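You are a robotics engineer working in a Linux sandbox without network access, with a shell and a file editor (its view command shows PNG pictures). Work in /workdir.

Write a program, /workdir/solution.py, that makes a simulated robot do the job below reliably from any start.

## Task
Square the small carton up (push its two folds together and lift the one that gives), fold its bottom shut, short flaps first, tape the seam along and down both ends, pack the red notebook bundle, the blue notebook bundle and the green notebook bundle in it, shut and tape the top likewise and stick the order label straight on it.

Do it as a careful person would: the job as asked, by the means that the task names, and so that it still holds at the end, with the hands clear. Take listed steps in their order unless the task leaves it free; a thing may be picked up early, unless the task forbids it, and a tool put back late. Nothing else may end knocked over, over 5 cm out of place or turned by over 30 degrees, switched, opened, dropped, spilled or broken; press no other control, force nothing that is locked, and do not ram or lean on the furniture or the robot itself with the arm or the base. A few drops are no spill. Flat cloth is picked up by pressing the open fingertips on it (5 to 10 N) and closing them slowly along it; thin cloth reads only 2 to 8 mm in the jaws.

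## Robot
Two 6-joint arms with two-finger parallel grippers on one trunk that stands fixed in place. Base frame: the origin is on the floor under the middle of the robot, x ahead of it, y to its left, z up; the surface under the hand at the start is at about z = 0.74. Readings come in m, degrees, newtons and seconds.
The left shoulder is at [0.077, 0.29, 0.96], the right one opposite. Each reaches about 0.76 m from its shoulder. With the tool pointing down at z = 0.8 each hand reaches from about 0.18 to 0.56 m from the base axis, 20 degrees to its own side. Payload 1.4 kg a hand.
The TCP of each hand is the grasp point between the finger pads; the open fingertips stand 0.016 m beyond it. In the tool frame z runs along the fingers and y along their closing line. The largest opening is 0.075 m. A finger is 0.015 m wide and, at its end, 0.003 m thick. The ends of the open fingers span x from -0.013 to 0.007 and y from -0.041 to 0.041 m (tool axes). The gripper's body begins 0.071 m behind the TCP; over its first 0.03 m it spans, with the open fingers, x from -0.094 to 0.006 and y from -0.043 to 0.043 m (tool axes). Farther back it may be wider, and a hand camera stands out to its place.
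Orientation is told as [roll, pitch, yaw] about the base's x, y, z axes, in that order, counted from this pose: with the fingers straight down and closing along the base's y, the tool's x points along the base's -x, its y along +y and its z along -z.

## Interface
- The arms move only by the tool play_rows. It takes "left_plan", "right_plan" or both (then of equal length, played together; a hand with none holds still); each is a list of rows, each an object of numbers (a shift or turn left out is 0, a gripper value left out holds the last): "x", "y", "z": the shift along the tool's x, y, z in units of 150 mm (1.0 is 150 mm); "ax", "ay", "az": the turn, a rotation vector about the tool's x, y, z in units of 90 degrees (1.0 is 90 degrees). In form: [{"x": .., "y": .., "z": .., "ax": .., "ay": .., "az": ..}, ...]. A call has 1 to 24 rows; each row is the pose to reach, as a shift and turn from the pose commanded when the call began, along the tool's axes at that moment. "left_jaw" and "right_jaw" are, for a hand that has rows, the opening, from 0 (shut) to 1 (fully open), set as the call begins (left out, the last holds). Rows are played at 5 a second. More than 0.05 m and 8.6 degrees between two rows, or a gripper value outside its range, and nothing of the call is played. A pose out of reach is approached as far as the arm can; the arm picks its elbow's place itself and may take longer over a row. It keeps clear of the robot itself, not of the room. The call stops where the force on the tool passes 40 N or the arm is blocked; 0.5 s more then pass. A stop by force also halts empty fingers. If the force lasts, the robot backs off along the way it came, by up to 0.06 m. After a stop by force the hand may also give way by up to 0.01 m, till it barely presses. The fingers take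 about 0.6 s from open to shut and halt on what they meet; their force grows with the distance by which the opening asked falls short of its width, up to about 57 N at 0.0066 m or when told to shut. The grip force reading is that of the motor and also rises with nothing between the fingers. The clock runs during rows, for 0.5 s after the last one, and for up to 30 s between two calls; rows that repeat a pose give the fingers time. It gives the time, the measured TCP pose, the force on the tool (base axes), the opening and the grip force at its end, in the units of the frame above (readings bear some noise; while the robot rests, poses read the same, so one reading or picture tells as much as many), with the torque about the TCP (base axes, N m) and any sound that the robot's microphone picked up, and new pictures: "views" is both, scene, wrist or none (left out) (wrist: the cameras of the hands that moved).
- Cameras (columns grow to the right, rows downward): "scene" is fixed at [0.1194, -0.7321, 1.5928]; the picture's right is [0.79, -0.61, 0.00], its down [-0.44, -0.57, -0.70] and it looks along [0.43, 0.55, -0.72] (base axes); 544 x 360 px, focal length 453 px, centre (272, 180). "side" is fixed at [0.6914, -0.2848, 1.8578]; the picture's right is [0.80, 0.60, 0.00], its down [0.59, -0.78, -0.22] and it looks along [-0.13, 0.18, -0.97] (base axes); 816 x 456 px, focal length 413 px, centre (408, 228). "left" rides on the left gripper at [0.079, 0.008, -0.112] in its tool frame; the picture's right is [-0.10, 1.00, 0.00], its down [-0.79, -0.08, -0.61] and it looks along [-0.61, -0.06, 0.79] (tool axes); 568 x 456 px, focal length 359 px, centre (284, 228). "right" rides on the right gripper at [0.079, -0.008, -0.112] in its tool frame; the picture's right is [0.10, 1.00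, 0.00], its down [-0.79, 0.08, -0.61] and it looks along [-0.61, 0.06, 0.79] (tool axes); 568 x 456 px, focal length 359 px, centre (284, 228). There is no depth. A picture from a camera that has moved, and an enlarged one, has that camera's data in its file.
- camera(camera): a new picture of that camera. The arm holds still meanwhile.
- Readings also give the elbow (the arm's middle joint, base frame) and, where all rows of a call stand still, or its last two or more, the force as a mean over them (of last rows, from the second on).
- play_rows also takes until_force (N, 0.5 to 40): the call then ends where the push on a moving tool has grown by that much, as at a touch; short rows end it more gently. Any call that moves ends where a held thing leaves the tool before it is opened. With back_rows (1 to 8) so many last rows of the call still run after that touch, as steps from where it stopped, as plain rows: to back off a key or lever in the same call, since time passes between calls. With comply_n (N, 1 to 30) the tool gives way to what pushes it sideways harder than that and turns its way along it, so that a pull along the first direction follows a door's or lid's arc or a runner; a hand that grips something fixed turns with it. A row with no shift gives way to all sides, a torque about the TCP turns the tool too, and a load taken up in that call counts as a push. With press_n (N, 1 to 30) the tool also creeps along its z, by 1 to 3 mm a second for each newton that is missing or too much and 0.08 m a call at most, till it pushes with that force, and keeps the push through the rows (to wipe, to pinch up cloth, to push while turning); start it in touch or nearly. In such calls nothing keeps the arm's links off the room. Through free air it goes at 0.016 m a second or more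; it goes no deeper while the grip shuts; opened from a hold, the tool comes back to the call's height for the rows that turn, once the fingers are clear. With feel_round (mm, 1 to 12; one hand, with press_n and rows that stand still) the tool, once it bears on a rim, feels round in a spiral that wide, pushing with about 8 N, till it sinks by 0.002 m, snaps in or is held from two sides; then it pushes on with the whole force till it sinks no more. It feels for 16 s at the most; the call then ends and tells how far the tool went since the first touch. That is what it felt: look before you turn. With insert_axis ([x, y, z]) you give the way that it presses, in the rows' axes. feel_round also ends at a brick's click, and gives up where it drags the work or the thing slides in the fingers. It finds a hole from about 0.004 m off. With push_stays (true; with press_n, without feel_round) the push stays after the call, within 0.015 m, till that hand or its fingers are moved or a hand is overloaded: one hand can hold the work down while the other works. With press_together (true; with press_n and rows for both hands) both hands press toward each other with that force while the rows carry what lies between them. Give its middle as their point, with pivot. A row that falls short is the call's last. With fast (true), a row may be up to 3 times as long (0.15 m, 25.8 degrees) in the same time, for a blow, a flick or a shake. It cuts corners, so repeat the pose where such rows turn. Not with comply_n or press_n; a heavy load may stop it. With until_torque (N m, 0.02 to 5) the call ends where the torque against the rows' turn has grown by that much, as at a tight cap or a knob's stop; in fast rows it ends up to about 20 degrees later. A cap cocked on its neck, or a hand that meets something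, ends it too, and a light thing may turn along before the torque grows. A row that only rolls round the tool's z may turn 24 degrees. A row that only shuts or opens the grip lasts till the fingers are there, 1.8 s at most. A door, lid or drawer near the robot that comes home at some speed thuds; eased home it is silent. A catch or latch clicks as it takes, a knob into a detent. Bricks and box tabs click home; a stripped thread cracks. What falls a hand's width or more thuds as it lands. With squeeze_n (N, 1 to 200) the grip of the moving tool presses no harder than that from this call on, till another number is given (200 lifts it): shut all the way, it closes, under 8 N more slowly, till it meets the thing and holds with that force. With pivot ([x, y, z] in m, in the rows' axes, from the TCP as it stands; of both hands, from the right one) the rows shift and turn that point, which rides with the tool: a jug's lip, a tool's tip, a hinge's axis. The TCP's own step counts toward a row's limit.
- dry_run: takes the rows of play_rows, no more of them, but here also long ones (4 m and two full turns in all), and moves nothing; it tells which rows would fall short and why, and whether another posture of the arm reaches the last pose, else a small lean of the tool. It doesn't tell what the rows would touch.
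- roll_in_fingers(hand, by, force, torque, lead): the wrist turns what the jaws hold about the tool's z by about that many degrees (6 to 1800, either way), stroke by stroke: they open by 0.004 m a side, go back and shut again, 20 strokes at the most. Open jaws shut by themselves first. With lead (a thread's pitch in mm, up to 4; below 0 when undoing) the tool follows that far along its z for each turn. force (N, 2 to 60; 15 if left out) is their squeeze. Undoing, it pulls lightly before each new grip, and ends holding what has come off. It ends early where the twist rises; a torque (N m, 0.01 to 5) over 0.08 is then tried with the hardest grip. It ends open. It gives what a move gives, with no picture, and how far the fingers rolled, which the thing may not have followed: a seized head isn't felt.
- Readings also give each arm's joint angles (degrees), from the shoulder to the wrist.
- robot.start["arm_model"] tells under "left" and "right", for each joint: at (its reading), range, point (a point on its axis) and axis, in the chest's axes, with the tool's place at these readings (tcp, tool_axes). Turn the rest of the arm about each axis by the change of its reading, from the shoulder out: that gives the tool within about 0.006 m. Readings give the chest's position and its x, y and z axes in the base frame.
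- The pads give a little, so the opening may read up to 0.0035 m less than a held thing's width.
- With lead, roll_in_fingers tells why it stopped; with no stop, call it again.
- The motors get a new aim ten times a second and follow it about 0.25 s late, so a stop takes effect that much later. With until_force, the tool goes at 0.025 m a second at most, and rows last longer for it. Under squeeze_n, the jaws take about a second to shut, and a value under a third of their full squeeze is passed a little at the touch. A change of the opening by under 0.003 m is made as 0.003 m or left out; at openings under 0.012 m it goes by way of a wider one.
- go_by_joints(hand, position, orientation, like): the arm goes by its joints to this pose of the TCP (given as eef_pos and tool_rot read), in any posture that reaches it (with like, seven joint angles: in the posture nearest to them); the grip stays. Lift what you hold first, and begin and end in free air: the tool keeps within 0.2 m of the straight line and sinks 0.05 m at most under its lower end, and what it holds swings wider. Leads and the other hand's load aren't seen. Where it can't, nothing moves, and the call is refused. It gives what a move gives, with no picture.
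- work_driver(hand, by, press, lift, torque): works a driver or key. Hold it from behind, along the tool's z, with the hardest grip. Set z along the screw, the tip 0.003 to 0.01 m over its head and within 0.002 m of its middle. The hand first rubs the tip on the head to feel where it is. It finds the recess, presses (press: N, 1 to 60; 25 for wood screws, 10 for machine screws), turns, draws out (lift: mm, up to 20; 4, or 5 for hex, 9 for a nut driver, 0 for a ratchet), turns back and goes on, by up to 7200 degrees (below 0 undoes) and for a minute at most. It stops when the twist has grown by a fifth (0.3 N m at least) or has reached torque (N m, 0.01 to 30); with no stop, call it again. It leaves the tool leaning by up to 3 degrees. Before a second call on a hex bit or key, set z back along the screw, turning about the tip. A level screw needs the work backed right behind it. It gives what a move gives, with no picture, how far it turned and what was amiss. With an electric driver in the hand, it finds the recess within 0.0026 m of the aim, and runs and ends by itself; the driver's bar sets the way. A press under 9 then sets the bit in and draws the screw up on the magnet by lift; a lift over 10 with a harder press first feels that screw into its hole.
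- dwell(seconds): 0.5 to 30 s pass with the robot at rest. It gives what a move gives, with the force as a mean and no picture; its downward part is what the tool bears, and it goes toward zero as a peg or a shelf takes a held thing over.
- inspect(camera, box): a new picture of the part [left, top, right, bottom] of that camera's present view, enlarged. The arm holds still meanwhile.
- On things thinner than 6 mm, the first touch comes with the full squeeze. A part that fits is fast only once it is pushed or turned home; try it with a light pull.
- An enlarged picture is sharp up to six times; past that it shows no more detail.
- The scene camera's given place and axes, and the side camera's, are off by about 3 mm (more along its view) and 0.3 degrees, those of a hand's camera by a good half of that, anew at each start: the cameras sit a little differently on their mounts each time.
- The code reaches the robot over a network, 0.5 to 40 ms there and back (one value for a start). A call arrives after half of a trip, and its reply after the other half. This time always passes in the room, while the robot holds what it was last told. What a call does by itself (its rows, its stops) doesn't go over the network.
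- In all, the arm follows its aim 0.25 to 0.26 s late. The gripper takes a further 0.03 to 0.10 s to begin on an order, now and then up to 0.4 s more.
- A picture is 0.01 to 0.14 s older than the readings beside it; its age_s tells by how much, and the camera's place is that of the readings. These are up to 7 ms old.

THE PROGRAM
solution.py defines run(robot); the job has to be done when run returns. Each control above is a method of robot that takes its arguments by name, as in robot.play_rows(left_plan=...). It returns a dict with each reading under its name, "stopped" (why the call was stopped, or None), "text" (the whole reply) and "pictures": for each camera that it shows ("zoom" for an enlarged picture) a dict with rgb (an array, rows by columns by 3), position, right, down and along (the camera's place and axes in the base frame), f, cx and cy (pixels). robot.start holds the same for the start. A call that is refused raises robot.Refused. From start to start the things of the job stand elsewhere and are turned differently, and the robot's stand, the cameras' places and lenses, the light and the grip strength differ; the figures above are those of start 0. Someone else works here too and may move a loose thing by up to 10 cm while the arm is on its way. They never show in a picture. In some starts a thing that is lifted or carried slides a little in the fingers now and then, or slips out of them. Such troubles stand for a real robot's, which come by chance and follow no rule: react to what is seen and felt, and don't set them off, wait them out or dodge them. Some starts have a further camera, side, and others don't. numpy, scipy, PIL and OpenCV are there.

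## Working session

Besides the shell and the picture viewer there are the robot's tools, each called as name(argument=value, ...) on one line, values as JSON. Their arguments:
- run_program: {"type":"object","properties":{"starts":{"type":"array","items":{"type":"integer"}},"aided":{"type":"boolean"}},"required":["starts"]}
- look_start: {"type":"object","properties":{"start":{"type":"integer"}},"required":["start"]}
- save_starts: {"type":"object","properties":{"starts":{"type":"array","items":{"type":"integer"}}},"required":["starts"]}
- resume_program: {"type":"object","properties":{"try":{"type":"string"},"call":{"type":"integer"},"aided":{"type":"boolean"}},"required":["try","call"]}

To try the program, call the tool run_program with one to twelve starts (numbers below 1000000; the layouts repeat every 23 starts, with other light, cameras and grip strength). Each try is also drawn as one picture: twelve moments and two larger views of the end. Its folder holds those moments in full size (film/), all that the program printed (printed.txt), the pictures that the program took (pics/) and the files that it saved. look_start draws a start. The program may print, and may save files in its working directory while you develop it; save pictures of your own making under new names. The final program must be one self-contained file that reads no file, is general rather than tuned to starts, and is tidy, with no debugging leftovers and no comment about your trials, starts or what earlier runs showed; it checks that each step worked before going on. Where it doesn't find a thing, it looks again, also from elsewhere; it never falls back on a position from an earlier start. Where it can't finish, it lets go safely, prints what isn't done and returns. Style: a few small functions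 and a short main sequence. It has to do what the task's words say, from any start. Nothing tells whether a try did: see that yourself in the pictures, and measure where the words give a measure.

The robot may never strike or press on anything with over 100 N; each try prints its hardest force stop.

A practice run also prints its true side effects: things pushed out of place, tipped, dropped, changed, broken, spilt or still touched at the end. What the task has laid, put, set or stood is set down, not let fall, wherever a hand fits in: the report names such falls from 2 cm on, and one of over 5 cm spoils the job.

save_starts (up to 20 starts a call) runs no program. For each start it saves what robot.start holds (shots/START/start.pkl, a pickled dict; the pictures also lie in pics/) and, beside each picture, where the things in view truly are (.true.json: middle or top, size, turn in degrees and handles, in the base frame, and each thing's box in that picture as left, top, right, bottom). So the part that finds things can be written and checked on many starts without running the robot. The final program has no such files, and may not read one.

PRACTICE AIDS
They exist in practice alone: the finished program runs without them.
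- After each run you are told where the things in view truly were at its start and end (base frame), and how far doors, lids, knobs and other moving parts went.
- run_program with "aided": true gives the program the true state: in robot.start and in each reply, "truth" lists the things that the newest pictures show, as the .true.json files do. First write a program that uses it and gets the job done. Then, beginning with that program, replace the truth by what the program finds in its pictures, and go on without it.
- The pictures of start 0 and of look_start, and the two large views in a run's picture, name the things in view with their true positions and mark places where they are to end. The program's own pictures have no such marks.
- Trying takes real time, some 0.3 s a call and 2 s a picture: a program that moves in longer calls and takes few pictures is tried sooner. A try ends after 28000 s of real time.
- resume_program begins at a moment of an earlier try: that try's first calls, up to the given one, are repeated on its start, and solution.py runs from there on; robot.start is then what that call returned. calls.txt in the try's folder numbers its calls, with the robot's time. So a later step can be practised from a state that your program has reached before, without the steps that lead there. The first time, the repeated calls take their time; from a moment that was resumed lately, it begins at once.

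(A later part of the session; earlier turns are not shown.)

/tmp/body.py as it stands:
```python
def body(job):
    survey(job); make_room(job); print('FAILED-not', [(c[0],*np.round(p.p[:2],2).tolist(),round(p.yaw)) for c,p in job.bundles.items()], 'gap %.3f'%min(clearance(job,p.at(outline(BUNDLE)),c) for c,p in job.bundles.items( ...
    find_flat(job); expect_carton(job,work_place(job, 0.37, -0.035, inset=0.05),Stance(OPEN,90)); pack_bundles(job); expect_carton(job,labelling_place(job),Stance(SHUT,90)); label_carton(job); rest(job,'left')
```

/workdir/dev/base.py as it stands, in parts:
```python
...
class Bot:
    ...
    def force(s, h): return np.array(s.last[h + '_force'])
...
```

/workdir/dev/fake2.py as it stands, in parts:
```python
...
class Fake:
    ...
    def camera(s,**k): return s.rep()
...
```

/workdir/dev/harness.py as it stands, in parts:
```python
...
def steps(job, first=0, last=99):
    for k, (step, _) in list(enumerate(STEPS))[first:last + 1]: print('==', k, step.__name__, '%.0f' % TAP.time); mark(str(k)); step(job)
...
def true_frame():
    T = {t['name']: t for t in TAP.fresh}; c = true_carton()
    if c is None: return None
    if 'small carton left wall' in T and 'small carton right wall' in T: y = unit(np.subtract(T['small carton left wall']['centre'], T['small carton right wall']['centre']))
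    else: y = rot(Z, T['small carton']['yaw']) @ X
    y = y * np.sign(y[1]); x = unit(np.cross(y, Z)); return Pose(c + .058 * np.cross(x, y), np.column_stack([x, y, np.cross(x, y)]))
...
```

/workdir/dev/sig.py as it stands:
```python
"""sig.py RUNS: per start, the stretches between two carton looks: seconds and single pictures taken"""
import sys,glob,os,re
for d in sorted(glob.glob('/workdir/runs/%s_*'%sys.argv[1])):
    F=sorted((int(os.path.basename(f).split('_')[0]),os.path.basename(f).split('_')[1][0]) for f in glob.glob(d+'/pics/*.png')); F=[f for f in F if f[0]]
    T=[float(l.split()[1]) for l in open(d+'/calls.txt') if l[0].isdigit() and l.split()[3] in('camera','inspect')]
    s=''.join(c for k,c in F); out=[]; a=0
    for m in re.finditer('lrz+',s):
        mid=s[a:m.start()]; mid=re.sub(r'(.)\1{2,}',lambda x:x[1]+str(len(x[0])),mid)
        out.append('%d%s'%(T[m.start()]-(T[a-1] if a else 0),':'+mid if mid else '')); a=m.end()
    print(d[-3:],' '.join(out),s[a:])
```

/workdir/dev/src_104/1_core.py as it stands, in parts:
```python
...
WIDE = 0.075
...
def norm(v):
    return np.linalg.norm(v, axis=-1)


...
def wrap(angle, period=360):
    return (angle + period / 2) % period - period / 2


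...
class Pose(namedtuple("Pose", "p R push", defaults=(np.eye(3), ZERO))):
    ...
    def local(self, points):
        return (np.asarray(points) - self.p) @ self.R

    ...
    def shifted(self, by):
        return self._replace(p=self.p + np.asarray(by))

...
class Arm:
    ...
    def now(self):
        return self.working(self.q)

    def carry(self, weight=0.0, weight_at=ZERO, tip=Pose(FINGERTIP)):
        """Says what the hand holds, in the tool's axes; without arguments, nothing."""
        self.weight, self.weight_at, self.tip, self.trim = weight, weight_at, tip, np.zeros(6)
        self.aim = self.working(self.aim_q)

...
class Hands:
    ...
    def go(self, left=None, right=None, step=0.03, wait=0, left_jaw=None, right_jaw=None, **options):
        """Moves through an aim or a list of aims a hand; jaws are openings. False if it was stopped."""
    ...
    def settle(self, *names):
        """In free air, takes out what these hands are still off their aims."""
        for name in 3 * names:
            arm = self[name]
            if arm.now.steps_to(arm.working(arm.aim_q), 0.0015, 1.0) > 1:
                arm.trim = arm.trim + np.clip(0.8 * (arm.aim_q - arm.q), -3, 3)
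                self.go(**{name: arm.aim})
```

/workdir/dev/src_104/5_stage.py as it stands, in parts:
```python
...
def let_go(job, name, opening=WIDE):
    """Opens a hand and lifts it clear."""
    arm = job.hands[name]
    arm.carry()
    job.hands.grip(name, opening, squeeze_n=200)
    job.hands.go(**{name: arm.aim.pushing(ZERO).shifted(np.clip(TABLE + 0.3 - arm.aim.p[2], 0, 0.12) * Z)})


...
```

```bash
cd /workdir && python3 dev/sig.py 104 && python3 dev/ends.py 104 /tmp/a.png 400 405 && python3 dev/ends.py 104 /tmp/b.png 406 411; cat dev/ends.py
```

```text
400 160:r10zzl14rrl6 23 28:r3 41 30 25 54 26 109:rlrlr 27 29:lr 26 26 116:l11 55 27 107:rlrlr 30 19 21 85:lrl3 rrr
401 134:r10zzl14rrllr3 20 4:r 41 19 26 26 55 22 112:rlrlr 27 28:lr 28 28 105:l9 53 23 110:rlrlr 28 82:lrl3 rrr
402 133:r10zzl14rllr3 20 4:r 40 25 25 57 21 107:rlrlr 22 29:lr 28 25 101:l9 53 23 108:rlrlr 26 85:lrl3 rrr
403 131:r10zzl14rrl4 22 28:r3 40 27 28 54 23 108:rlrlr 27 28:lr 23 27 101:l9 57 25 111:rlrlr 28 86:lrl3 rrr
404 157:r10zzl15rrl6 24 27:r3 41 26 23 53 24 112:rlrlr 27 15 30:lr 28 26 99:l9 53 23 110:rlrlr 27 87:lrl3 rrr
405 138:r10zzl14rrllr3 24 4:r 41 29 27 59 24 111:rlrlr 22 31:lr 27 25 104:l9 57 26 133:rlrlr3 25 85:lrl3 rrr
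406 128:r10zzl14r3l4 20 28:r3 40 27 24 55 21 24 112:rlrlr 26 29:lr 29 27 94:l9 56 25 108:rlrlr 28 82:lrl3 rrr
407 111:r10zzl14r3ll 21 19 27:r3 41 23 27 27 54 24 112:rlrlr 26 27:lr 29 26 99:l9 56 25 109:rlrlr 26 84:lrl3 rrr
408 134:r10zzl14rrl4 22 28:r3 41 30 26 55 25 111:rlrlr 28 19 30:lr 27 26 104:l9 54 26 110:rlrlr 30 93:lrl3 rrr
409 139:r10zzl14rrllr3 20 4:r 41 30 25 57 25 51:rlr4 27 29:lr 113:rlrlr 26 29:lr 28 26 102:l9 59 26 133:rlrlr3 27 87:lrl3 rrr
410 139:r10zzl14r3llr3 22 4:r 43 27 24 52 24 111:rlrlr 27 30:lr 28 27 125:l13 53 28 108:rlrlr 27 86:lrl3 rrr
411 130:r10zzl14rllr3 22 4:r 42 26 26 55 22 109:rlrlr 25 29:lr 28 24 101:l9 55 25 106:rlrlr 28 86:lrl3 rrr
"""ends.py RUN out.png [first last]: both ends of both seams and the label, for each start"""
import sys,glob,os,re,json
from PIL import Image,ImageDraw
D=sorted(glob.glob('/workdir/runs/%s_*'%sys.argv[1]))
if len(sys.argv)>3: D=D[int(sys.argv[3]):int(sys.argv[4])]
w,h=290,215
M=Image.new('RGB',(5*w,h*len(D)))
for r,d in enumerate(D):
    F=sorted((int(os.path.basename(f).split('_')[0]),f) for f in glob.glob(d+'/pics/*.png')); F=[f for k,f in F if k]
    s=''.join(os.path.basename(f).split('_')[1][0] for f in F)
    J=[json.load(open(f[:-4]+'.json')) if os.path.exists(f[:-4]+'.json') else None for f in F]
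    hits=[m.end()-2 for m in re.finditer(r'zlr(?!z)',s)]
    hits=[i for i in hits if i>len(F)*.4]
    last=[m.start() for m in re.finditer(r'lrz',s)][-1]
    pick=[hits[0],hits[0]+1,hits[-1],hits[-1]+1,last+1] if hits else [last,last+1]
    for c,i in enumerate(pick):
        im=Image.open(F[i]).convert('RGB').crop((114,60,454,312) if c<4 else (114,80,454,332)).resize((w,h),Image.LANCZOS)
        ImageDraw.Draw(im).text((3,3),d.split('start')[1]+' '+os.path.basename(F[i])[:-4],fill=(255,255,0)); M.paste(im,(c*w,r*h))
M.save(sys.argv[2])Traceback (most recent call last):
    fh = fp.fileno()
         ^^^^^^^^^
AttributeError: '_idat' object has no attribute 'fileno'

During handling of the above exception, another exception occurred:

Traceback (most recent call last):
  File "/workdir/dev/ends.py", line 19, in <module>
    M.save(sys.argv[2])
    ~~~~~~^^^^^^^^^^^^^
ValueError: cannot write empty image
```

```bash
cd /workdir && python3 dev/ends.py 104 /tmp/a.png 0 6 && python3 dev/ends.py 104 /tmp/b.png 6 12
```

```text
(no output)
```

View /tmp/a.png

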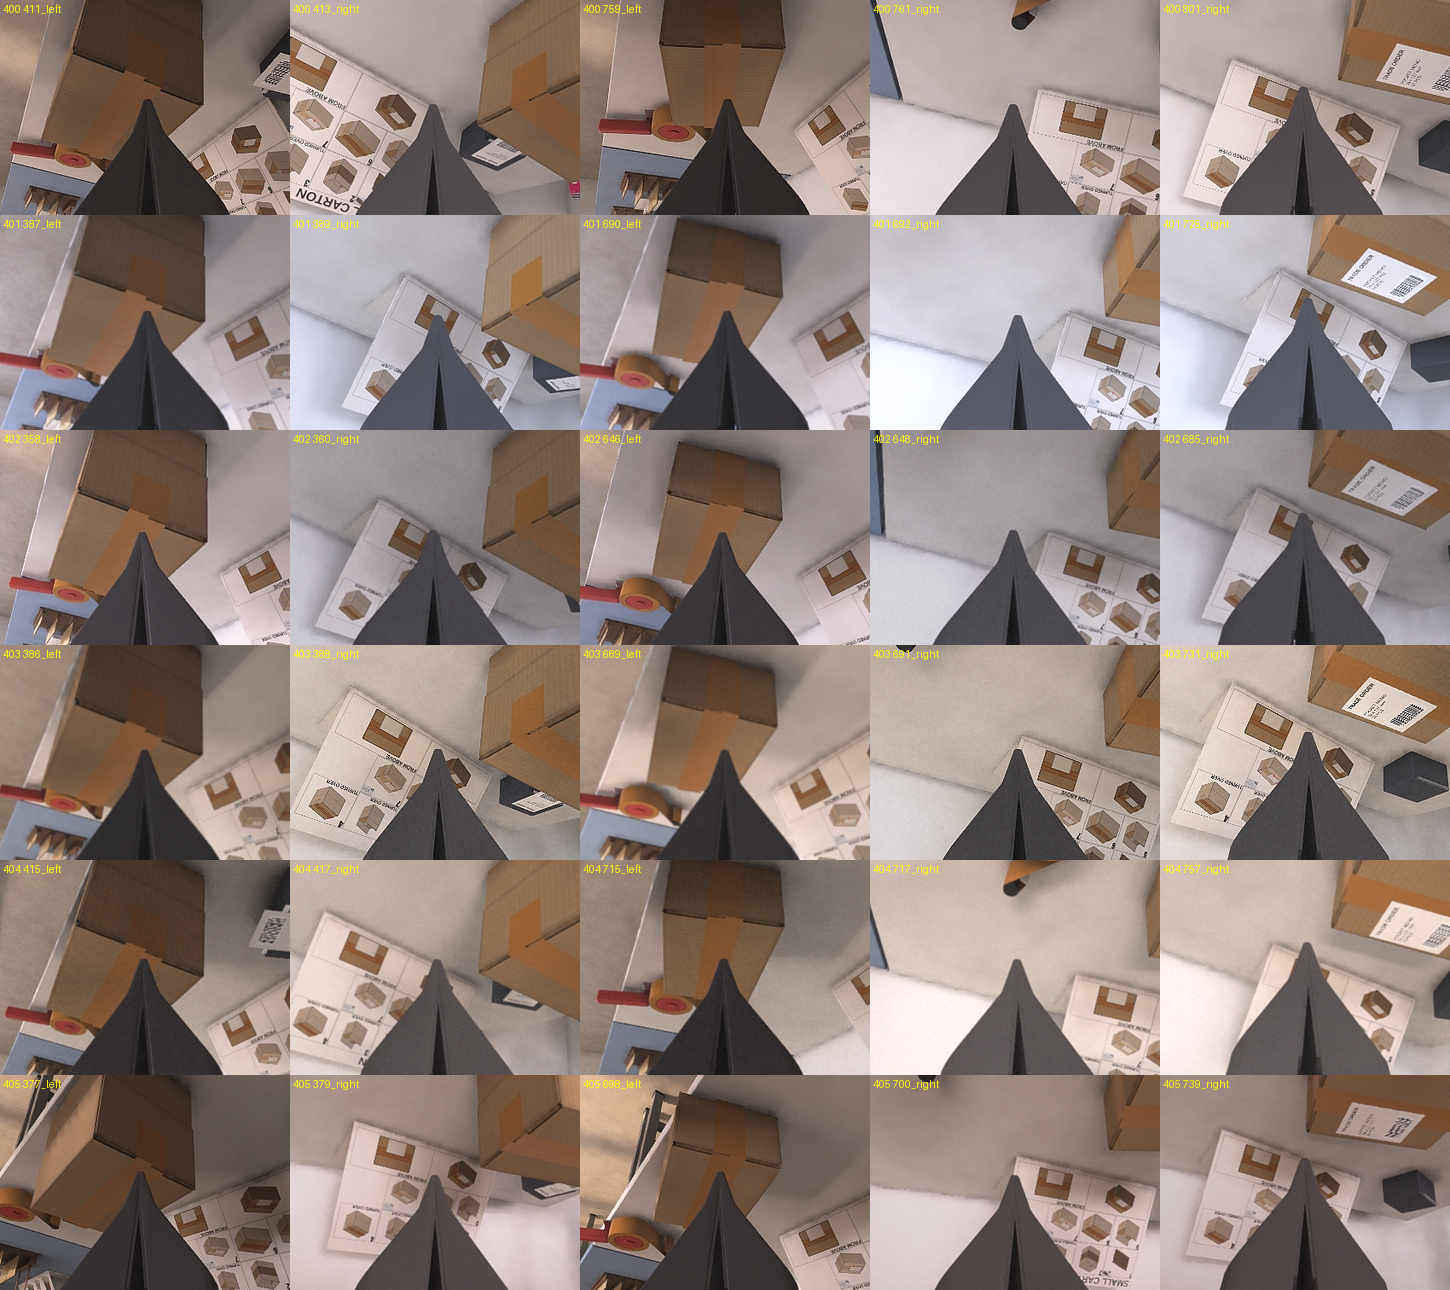

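View /tmp/b.png

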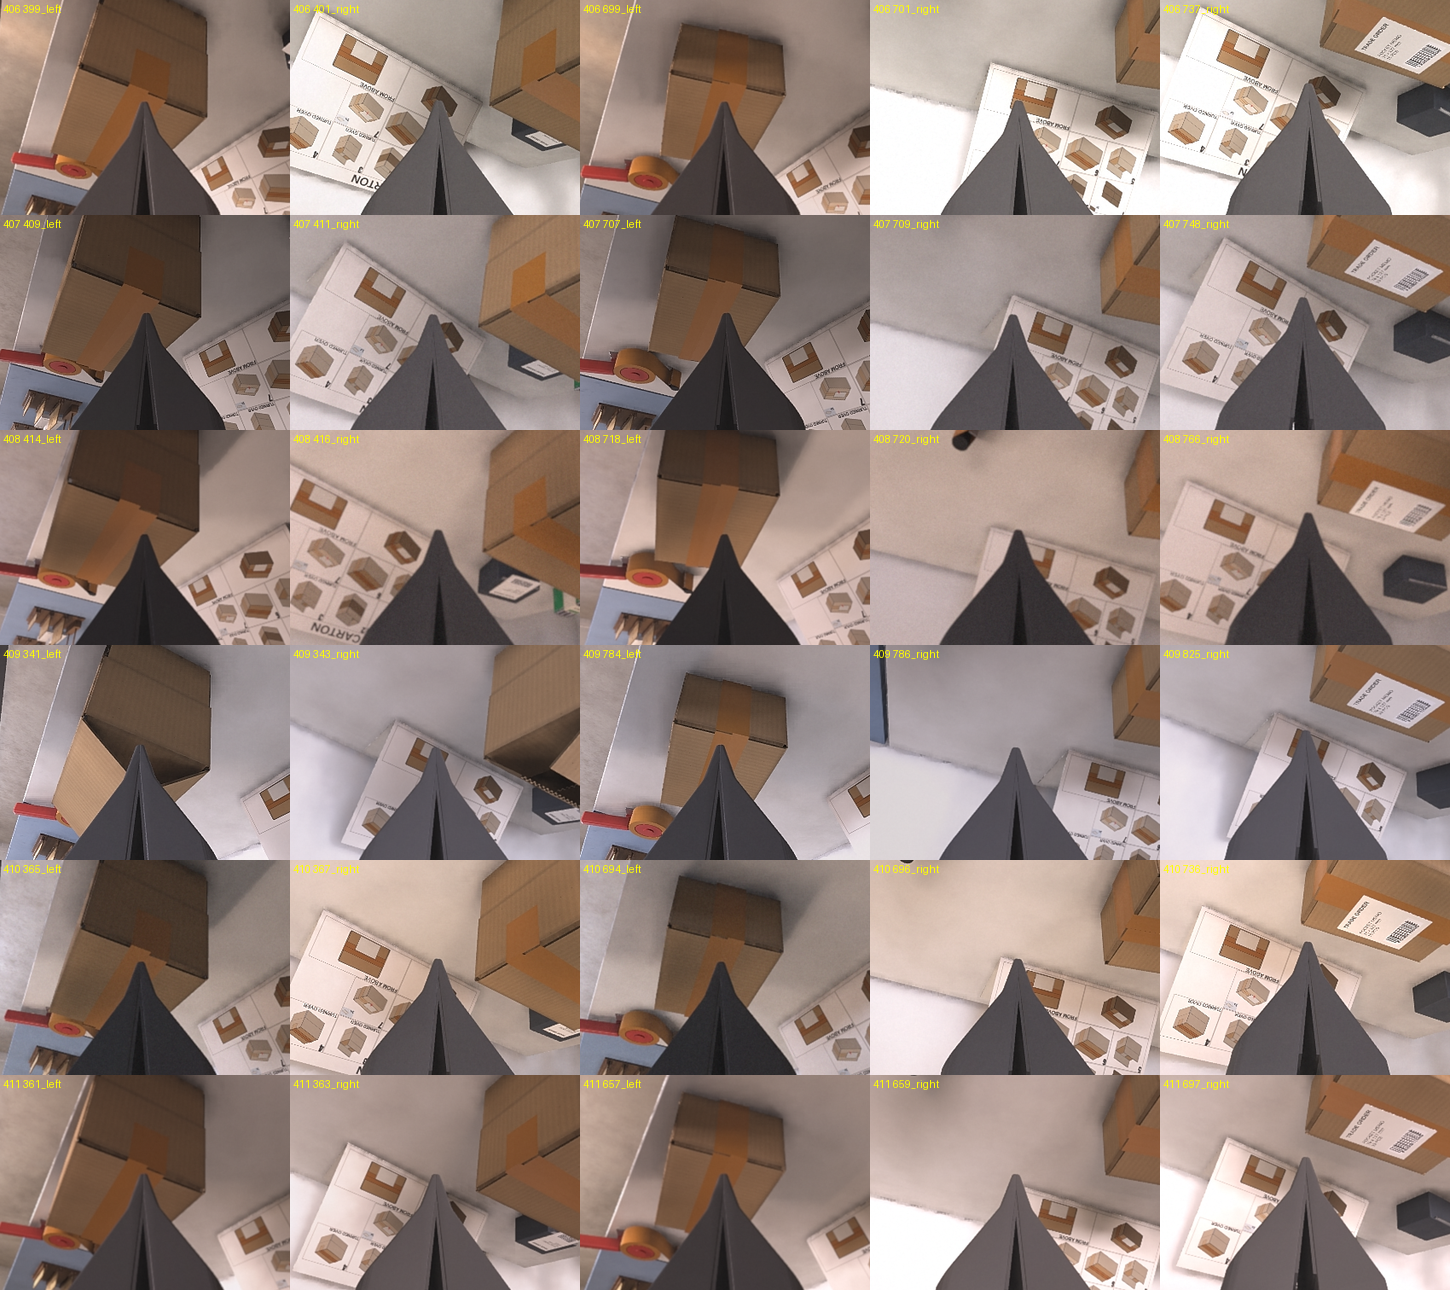

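```bash
cd /workdir && ls runs/104_start409/pics | grep png | awk -F_ '$1>340 && $1<520' | tr '\n' ' '; echo; ls runs/104_start406/pics | grep png | awk -F_ '$1>440 && $1<600' | tr '\n' ' '; echo;  ls runs/104_start410/pics | grep png | awk -F_ '$1>410 && $1<600' | tr '\n' ' '; cat dev/m.py
```

```text
341_left.png 343_right.png 358_left.png 360_right.png 361_zoom.png 362_zoom.png 364_right.png 371_left.png 376_right.png 386_left.png 434_right.png 436_left.png 438_right.png 439_zoom.png 440_zoom.png 453_left.png 455_right.png 456_zoom.png 457_zoom.png 459_left.png 461_right.png 475_left.png 477_right.png 478_zoom.png 479_zoom.png 495_left.png 497_right.png 498_zoom.png 499_zoom.png 519_left.png 
441_zoom.png 464_left.png 466_right.png 467_zoom.png 468_zoom.png 471_left.png 474_left.png 494_left.png 496_left.png 499_left.png 523_left.png 525_left.png 528_left.png 550_left.png 552_left.png 555_right.png 556_zoom.png 557_zoom.png 587_left.png 589_right.png 590_zoom.png 591_zoom.png 
428_left.png 430_right.png 431_zoom.png 432_zoom.png 435_left.png 441_left.png 465_left.png 467_left.png 473_left.png 485_left.png 487_left.png 489_left.png 492_left.png 513_left.png 515_left.png 521_left.png 544_left.png 546_left.png 549_right.png 550_zoom.png 551_zoom.png 578_left.png 580_right.png 581_zoom.png 582_zoom.png 597_left.png 599_right.png """montage: m.py out.png dir pattern from to [width]"""
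import sys,glob,re,os
from PIL import Image,ImageDraw
out,d,pat,a,b=sys.argv[1:6]; w=int(sys.argv[6]) if len(sys.argv)>6 else 300
T={int(l.split()[0]):l.split()[1] for l in open('/workdir/runs/%s/calls.txt'%d) if l[0].isdigit()}
F=sorted((int(os.path.basename(f).split('_')[0]),f) for f in glob.glob('/workdir/runs/%s/pics/*.png'%d) if re.search(pat,os.path.basename(f)))
F=[(k,f) for k,f in F if int(a)<=k<=int(b)]
n=1500//w; h=int(w*.8); M=Image.new('RGB',(min(n,len(F))*w,h*((len(F)+n-1)//n)))
for i,(k,f) in enumerate(F):
    im=Image.open(f).convert('RGB'); im.thumbnail((w,h)); ImageDraw.Draw(im).text((3,3),os.path.basename(f)[:-4]+' '+T.get(k,''),fill=(255,255,0)); M.paste(im,(i%n*w,i//n*h))
M.save(out); print(len(F))
```

```bash
cd /workdir && python3 dev/m.py /tmp/a.png 104_start406 'left|right' 464 556 370 && python3 dev/m.py /tmp/b.png 104_start410 'left' 435 546 370; python3 dev/m.py /tmp/c.png 104_start409 'left|right' 459 461 370
```

```text
13
14
2
```

View /tmp/a.png

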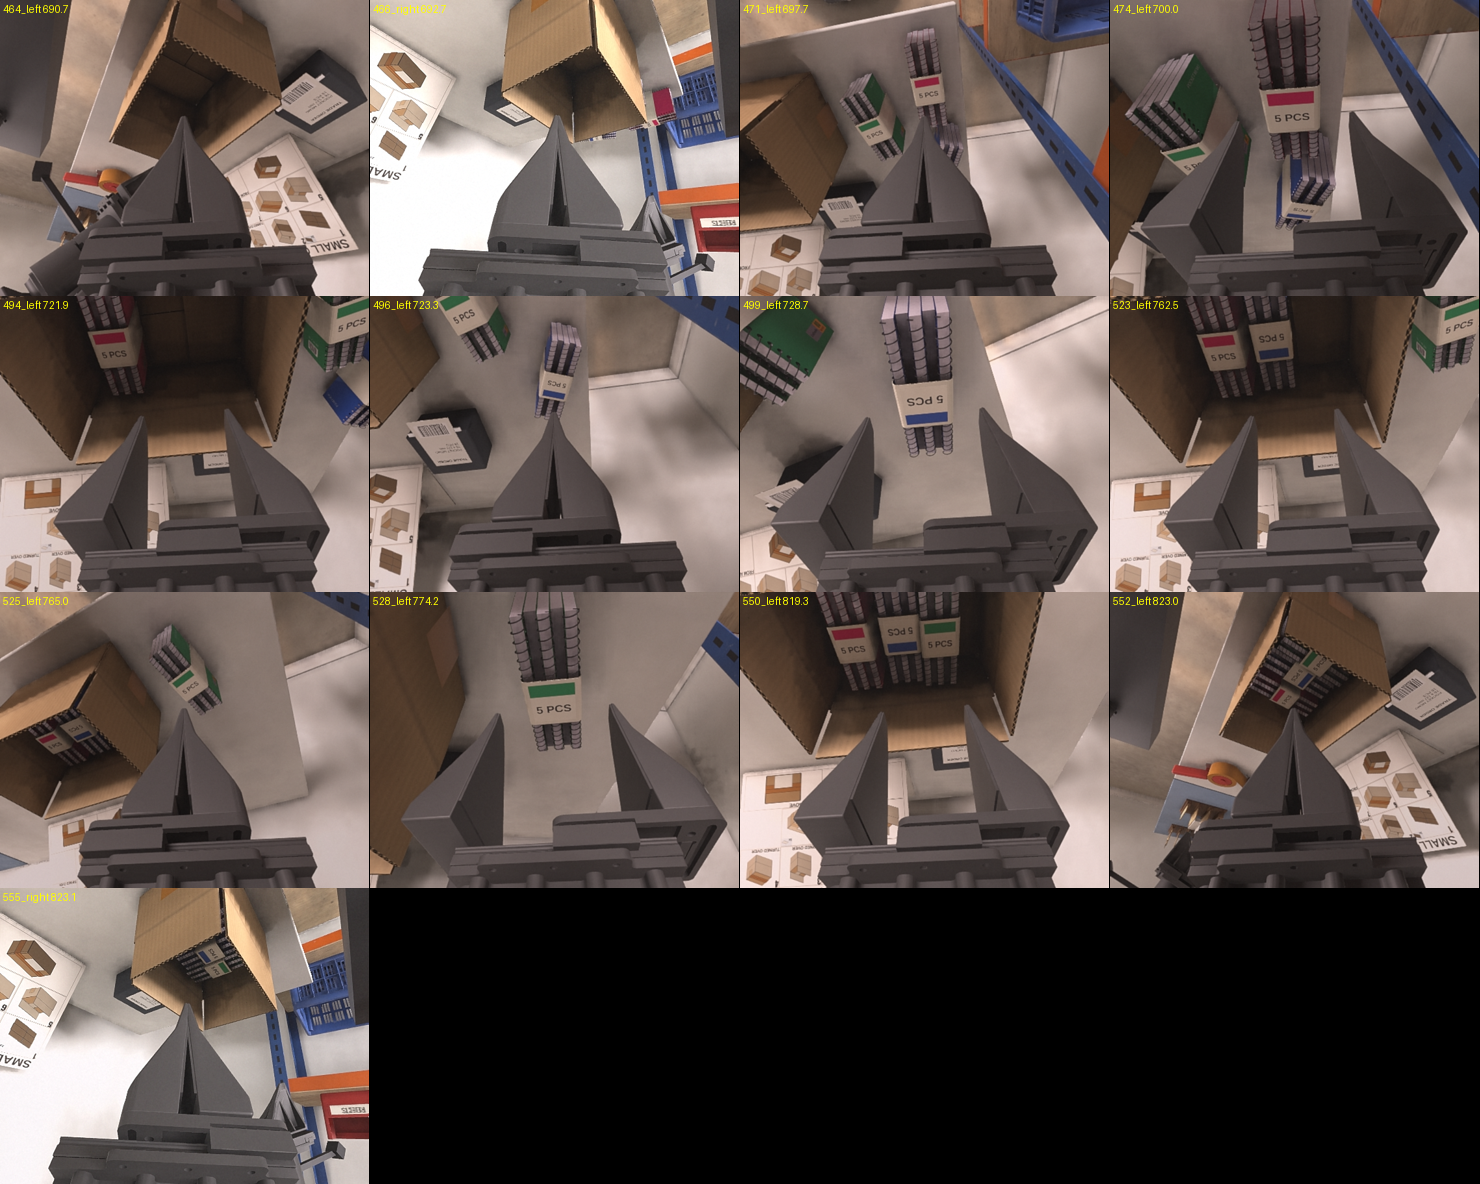

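View /tmp/b.png

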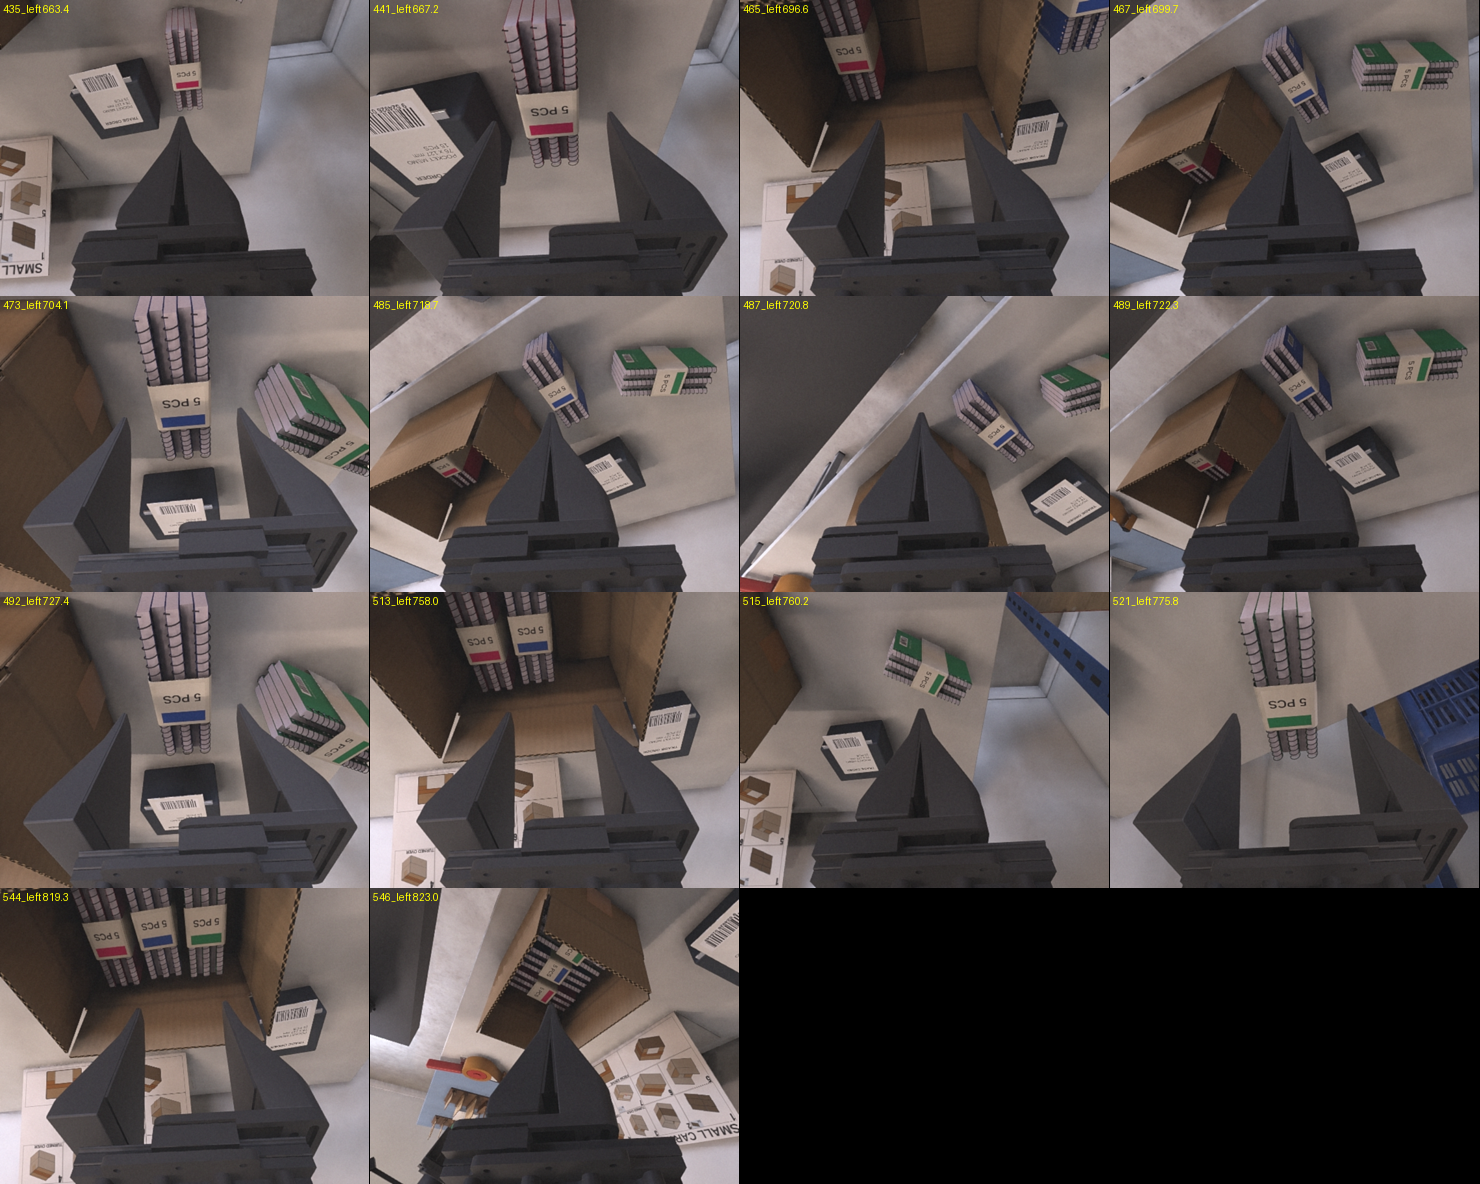

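View /tmp/c.png

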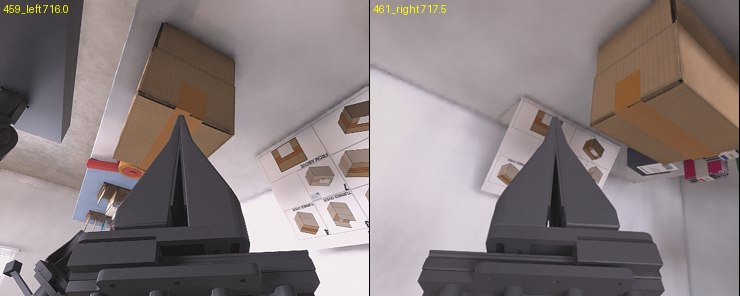

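```bash
cd /workdir && cat dev/b.py; cat dev/body.py; sed -n '470,552p' runs/104_start406/calls.txt | awk '{printf "%s:%s%s ",$1,$2,($4=="play_rows"?"":" "$4)}'
```

```text
"""b.py [run mark] < body : writes the dev solution.py and runs the kinematic stand-in (env START, V, NOFAKE)"""
import sys,glob,pickle,os,subprocess
res=None; st=os.environ.get('START','2')
if len(sys.argv)>1:
    d=glob.glob('/workdir/runs/'+sys.argv[1]+('*' if '_' not in sys.argv[1] else ''))[0]; st=d.split('start')[1]; res=d+'/state_%s.pkl'%(sys.argv[2] if len(sys.argv)>2 else 'end')
    t=pickle.load(open(res,'rb'))[0]; L=[l.split() for l in open(d+'/calls.txt') if l[0].isdigit()]
    print('resume',os.path.basename(d),[l[0] for l in L if float(l[1])<=t+.15][-1])
src=''.join(open(f).read() for f in sorted(glob.glob('/workdir/src/*.py')))
open('/workdir/solution.py','w').write(src+open('/workdir/dev/harness.py').read()+'RESUME = %r\n'%res+sys.stdin.read())
if not os.environ.get('NOFAKE'): subprocess.run(['python3','/workdir/dev/fake2.py',str(int(st)%23)])
def body(job): steps(job)
470:696.2 471:697.7 472:699.1 473:700.0 474:700.0 camera 475:702.4 476:702.4 camera 477:704.4 478:705.5 479:705.5 camera 480:706.4 481:707.1 482:707.8 483:708.5 484:710.1 485:712.4 486:714.2 487:714.9 488:715.6 489:717.7 490:718.5 491:719.1 492:719.9 493:721.2 494:721.9 495:722.6 496:723.3 497:724.6 498:727.4 499:728.7 500:729.7 501:729.7 camera 502:732.8 503:732.8 camera 504:735.2 505:735.2 camera 506:735.2 inspect 507:735.2 inspect 508:738.5 509:741.0 510:742.1 511:742.8 512:743.5 513:744.2 514:748.6 515:749.9 516:751.5 517:754.2 518:755.3 519:757.1 520:759.0 521:760.5 522:761.4 523:762.5 524:763.5 525:765.0 526:768.4 527:773.1 528:774.2 529:775.6 530:778.5 531:783.9 532:785.6 533:787.3 534:788.2 535:791.5 536:791.5 camera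 537:793.6 538:793.6 camera 539:793.6 inspect 540:793.7 inspect 541:797.4 542:799.9 543:801.2 544:801.9 545:802.7 546:803.5 547:809.0 548:810.9 549:814.3 550:819.3 551:819.3 camera 552:823.0 
```

```bash
cd /workdir && cat dev/harness.py
```

```text
# ======== dev harness ========
import pickle, glob, os, sys, traceback
np.set_printoptions(precision=3, suppress=True, linewidth=170)
class Tap:
    """passes calls on, keeps the last reply and the truth"""
    def __init__(s, robot): s.r = robot; s.start = robot.start; s.Refused = robot.Refused; s.last = robot.start; s.truth = {}; s.eat(robot.start)
    def eat(s, r):
        s.last = r; s.fresh = r.get('truth') or []; s.time = r.get('time', vars(s).get('time', 0))
        for t in s.fresh: s.truth[t['name']] = t
        if 'time' in r: vars(s).setdefault('hist', []).append((s.time, [f.name for f in traceback.extract_stack() if 'solution' in f.filename][2:-2], s.fresh, {k: v for k, v in r.items() if k.startswith(('left_', 'right_', 'heard'))}))
        for k in r:
            if 'reach' in k or 'leant' in k or (k == 'heard' and set(str(r[k])) - set('rip, ')) or 'stopped in' in k: print('  NOTE %.0f' % s.time, k[:24], str(r[k])[:150], r.get('stopped'))
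    def __getattr__(s, k):
        def call(**kw): assert len(s.hist) < 2200; r = getattr(s.r, k)(**kw); s.eat(r); return r
        return call
    def __reduce__(s): return (str, ('robot',))
def hinges(T): return ' '.join(''.join(w[0] if w != 'back' else 'k' for w in t['name'].split()[2:]) + '=%d' % t['now'] for t in sorted(T, key=lambda t: t['name']) if 'now' in t and abs(t['now']) > 2.9 and 'right wall' not in t['name'] and 'back wall' not in t['name'])
def tr(name): return TAP.truth.get(name)
def true_carton():
    T = {t['name']: t for t in TAP.fresh}
    for a, b in (('small carton left wall', 'small carton right wall'), ('small carton', 'small carton back wall')):
        if a in T and b in T: return (np.array(T[a]['centre']) + T[b]['centre']) / 2
def now(tag='', hands=''):
    t = next((t for t in TAP.fresh if t['name'] == 'small carton'), None)
    print(tag, hinges(TAP.fresh), true_carton(), t and (t['yaw'] + 90, t['tilt']), *['%s %s e%s F%s' % (h[0], JOB.hands[h].now.p, ((JOB.hands[h].now.p - JOB.hands[h].aim.p) * 1e3).round(), JOB.hands[h].force.round()) for h in SIDE if h[0] in hands])
def snap(P, rad=.2, cam='side'):
    v = JOB.eyes.view(cam, JOB.eyes.fixed[cam]); m, k = v.pixels(np.array(P)), v.f * rad / norm(P - v.pose.p)
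    TAP.inspect(camera=cam, box=np.clip([m - k, m + k], 0, v.light.shape[::-1]).astype(int).ravel().tolist())
def run(robot):
    global TAP, JOB
    TAP = Tap(robot)
    if RESUME:
        JOB = loadjob(RESUME); JOB.hands.robot = JOB.eyes.robot = TAP
    else: JOB = Job(TAP)
    out = sys.stdout; real = type(robot).__name__ != 'Fake'
    if real: sys.stdout = open('log.txt', 'w', buffering=1)
    try: body(JOB)
    except Exception as e:
        for f in {out, sys.stdout}: print('FAILED', repr(e), [f.name for f in traceback.extract_tb(e.__traceback__)][2:], traceback.extract_tb(e.__traceback__)[-1].lineno, file=f)
    mark('end'); sys.stdout = out
    if real: pickle.dump(TAP.hist, open('hist.pkl', 'wb'))
def steps(job, first=0, last=99):
    for k, (step, _) in list(enumerate(STEPS))[first:last + 1]: print('==', k, step.__name__, '%.0f' % TAP.time); mark(str(k)); step(job)
def freeze(o):
    if isinstance(o, (Pose, Stance)): return {'__c': type(o).__name__, 'v': tuple(o)}
    if isinstance(o, (Tap, View)): return None
    if type(o).__name__ in ('Job', 'Hands', 'Eyes', 'Arm', 'View'): return {'__c': type(o).__name__, 'v': {k: freeze(v) for k, v in vars(o).items() if not (k == 'hands' and type(o).__name__ == 'Eyes')}}
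    if isinstance(o, dict): return {k: freeze(v) for k, v in o.items()}
    return type(o)(map(freeze, o)) if type(o) in (list, tuple) else o
def thaw(o):
    if isinstance(o, dict) and '__c' in o:
        if o['__c'] in ('Pose', 'Stance'): return globals()[o['__c']](*o['v'])
        x = object.__new__(globals()[o['__c']]); vars(x).update(thaw(o['v'])); return x
    if isinstance(o, dict): return {k: thaw(v) for k, v in o.items()}
    return type(o)(map(thaw, o)) if type(o) in (list, tuple) else o
def mark(name):
    thaw(pickle.loads(pickle.dumps(freeze(JOB))))
    if type(TAP.r).__name__ != 'Fake' and not os.path.exists('state_%s.pkl' % name): pickle.dump((TAP.time, freeze(JOB)), open('state_%s.pkl' % name, 'wb'))
def loadjob(f):
    Arm.tip = Pose(FINGERTIP); job = thaw(pickle.load(open(f, 'rb'))[1]); job.eyes.hands = job.hands; return job
# --
def log(*a): now(' '.join('%.4g' % x if isinstance(x, float) else str(x) for x in a), os.environ.get('HANDS', 'lr'))
def spy(name, tell):
    f = globals()[name]
    def g(*a, **k): r = f(*a, **k); print(' ', name, '%.0fs' % TAP.time, *tell(r, *a)); return r
    globals()[name] = g
Arm.adrift = False
def pp(P): return '(%.3f %.3f %.1f)' % (*P.p[:2], P.yaw)
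spy('seek', lambda r, *a: (a[2], pp(r)))
spy('sight_gun', lambda r, *a: ('%.2f' % r[1],))
spy('fit_carton', lambda r, *a: (r[0], '%.2f' % r[1]))
spy('fit_flat', lambda r, *a: r)
spy('calibrate', lambda r, *a: r)
spy('find_carton', lambda r, *a: (pp(JOB.carton), 'skew %.1f' % JOB.skew, r, 'true', true_carton(), [t['yaw'] + 90 for t in TAP.fresh if t['name'] == 'small carton'], hinges(TAP.fresh)))
def obstacles(job): return {k: v for k, v in dict(feeder=(job.label, FEEDER), gun=(job.gun, GUN_ROLL), **{c: (p, BUNDLE) for c, p in job.bundles.items()}).items() if v[0] is not None}
def true_gun(G):
    t = tr('red tape gun')
    def mk(x): return Pose(G.p + x[:3], rot(x[3:], 57.3) @ G.R)
    def res(x):
        P = mk(x); a = P.R[:, 0]
        return np.r_[(P.at([-.137, .06, 0]) - t['centre']) * 1e3, (P.at([-.23, .0435, 0]) - t['handles'][0]) * 1e3, np.degrees(np.arccos(P.R[2, 2])) - t['tilt'], 57 * (a[1] * cos(t['yaw']) - a[0] * sin(t['yaw'])), x[3:] * 30]
    return mk(least_squares(res, np.zeros(6)).x)
def true_frame():
    T = {t['name']: t for t in TAP.fresh}; c = true_carton()
    if c is None: return None
    if 'small carton left wall' in T and 'small carton right wall' in T: y = unit(np.subtract(T['small carton left wall']['centre'], T['small carton right wall']['centre']))
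    else: y = rot(Z, T['small carton']['yaw']) @ X
    y = y * np.sign(y[1]); x = unit(np.cross(y, Z)); return Pose(c + .058 * np.cross(x, y), np.column_stack([x, y, np.cross(x, y)]))
def true_lid(lid):
    F = true_frame(); return F and 'true %.0f %.1f' % (1e3 * lid.local(F.p)[0], F.yaw - lid.yaw)
def gunrep(tag, lid, pic=False):
    arm = JOB.hands.right; G = arm.now._replace(R=arm.now.R @ gun_grip(.19, 20, 180).R.T)
    if pic: snap(G.p, .12, pic)
    T = true_gun(G @ Pose(-GUN_ROLLER)) @ Pose(GUN_ROLLER) if any(t['name'] == 'red tape gun' for t in TAP.fresh) else G; c = true_carton()
    print(tag, 'aim', (lid.local(arm.aim.p) * 1e3).round(), 'read', (lid.local(G.p) * 1e3).round(), 'true', (lid.local(T.p) * 1e3).round(), 'n', (T.R[:, 2] @ lid.R).round(2), 'lean %.0f' % np.degrees(np.arctan2(T.R[2, 1], -T.R[2, 0])), 'c', c is not None and (lid.local(c) * 1e3).round(), 'REL', true_frame() and (true_frame().local(T.p) * 1e3).round(), hinges(TAP.fresh), JOB.hands.heard); JOB.hands.heard = ''
def tgun(t):
    def mk(x,R): return Pose(np.array(t['centre'])+x[:3],rot(x[3:],57.3)@R)@Pose(-np.array([-.137,.06,0]))
    def res(x,R):
        P=mk(x,R); a=P.R[:,0]; h=abs(P.R[2])@[.307,.125,.058]
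        return np.r_[x[:3]*1e3,(P.at([-.23,.0435,0])-t['handles'][0])*1e3,np.degrees(np.arccos(np.clip(P.R[2,2],-1,1)))-t['tilt'],57*(a[1]*cos(t['yaw'])-a[0]*sin(t['yaw'])),(h-np.ptp(t['foot_top_z']))*500 if 'foot_top_z' in t else 0,1e3*min(0,P.at(GUN_ROLL)[:,2].min()-.737)]
    S=[(least_squares(res,np.r_[0,0,0,.01,.01,.01],args=(R,),x_scale=[.001]*3+[.1]*3),R) for R in [rot(Z,t['yaw'])@rot(Y,np.degrees(np.arcsin(unit(np.subtract(t['handles'][0],t['centre']))[2])))@rot(X,a*np.clip(t['tilt'],3,177)) for a in (1,-1)]]
    s,R=min(S,key=lambda s:s[0].cost); return mk(s.x,R)
def gunlog(tag):
    JOB.eyes.take('right'); TAP.camera(camera='scene'); t = tr('red tape gun'); G = tgun(t); arm = JOB.hands.right
    print(tag, 'tcp in gun', (G.local(arm.tool(arm.q).p) * 1e3).round(), 'x', G.R[:, 0].round(2), 'z', G.R[:, 2].round(2), 'nose', G.at(GUN_ROLLER), 'w', arm.width, 'e', ((arm.now.p - arm.aim.p) * 1e3).round(), JOB.hands.heard); JOB.hands.heard = ''
def drop_gun(job, f):
    hands, arm = job.hands, job.hands.right; lid = job.lid
    take_gun(job, job.gun @ TAPING_GRIP); arm.carry(arm.weight, arm.weight_at, Pose(FINGERTIP + TAPING_GRIP.local(GUN_ROLLER)))
    W = gun_way(job, lid) + [rolling(lid, -END - 0.02, -0.058, 2)]
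    if f > 6: W = W[:-1] + [rolling(lid, END + 0.05, 0.04, 15), rolling(lid, 0.05, 0.05, 10), rolling(lid @ Pose(-0.1 * X), -END - 0.035, 0.04, 8)][::-1]
    hands.go(right=W[:int(f) + 1] + [W[int(f)].toward(W[int(f) + 1], f % 1)])
    arm.weight = 0; hands.grip('right', WIDE); arm.carry(); raise Slipped()
SQ = 7
def gunerr(r, *a):
    if not tr('red tape gun'): return ()
    G = tgun(tr('red tape gun')); return 'true mid', G.at(GUN_MIDDLE), '%.0f' % G.yaw, G.R[2].round(2), 'tail err', ((r.at(GUN_TAIL) - G.at(GUN_TAIL)) * 1e3).round(), '%.0f deg' % norm(rotvec(r.R.T @ G.R))
spy('find_gun', gunerr)
```

```bash
cd /workdir && cat > /tmp/body.py <<'E'
def seen(tag):
    TAP.camera(camera='left'); B=[t for t in TAP.fresh if 'bundle' in t['name']]; arm=JOB.hands.left
    F=true_frame()
    print(tag,'tip',(JOB.carton.local(arm.now.p)*1e3).round(),'e',((arm.now.p-arm.aim.p)*1e3).round(),'w %.4f'%arm.width,'F',arm.force.round(),'carton',F and (JOB.carton.local(F.p)*1e3).round(),[((JOB.carton.local(t['centre'])*1e3).round().tolist(),round(wrap(t['yaw']-JOB.carton.yaw-90,180)),t['tilt']) for t in B if norm(JOB.carton.local(t['centre'])[:2])<.11])
def set_down(job, name, aim, opening=WIDE):
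    hands = job.hands
    hands.go(**{name: aim.shifted(0.012 * Z)})
    if opening == .052: seen('P low')
    hands.settle(name)
    hands[name].carry()
    hands.go(**{name: aim.shifted(-0.002 * Z)}, step=0.005, wait=1)
    if opening == .052: seen('P down')
    let_go(job, name, opening)
    if opening == .052: seen('P out')
def body(job): steps(job, 0, 7)
E
NOFAKE=1 python3 dev/b.py < /tmp/body.py
```

```text
(no output)
```

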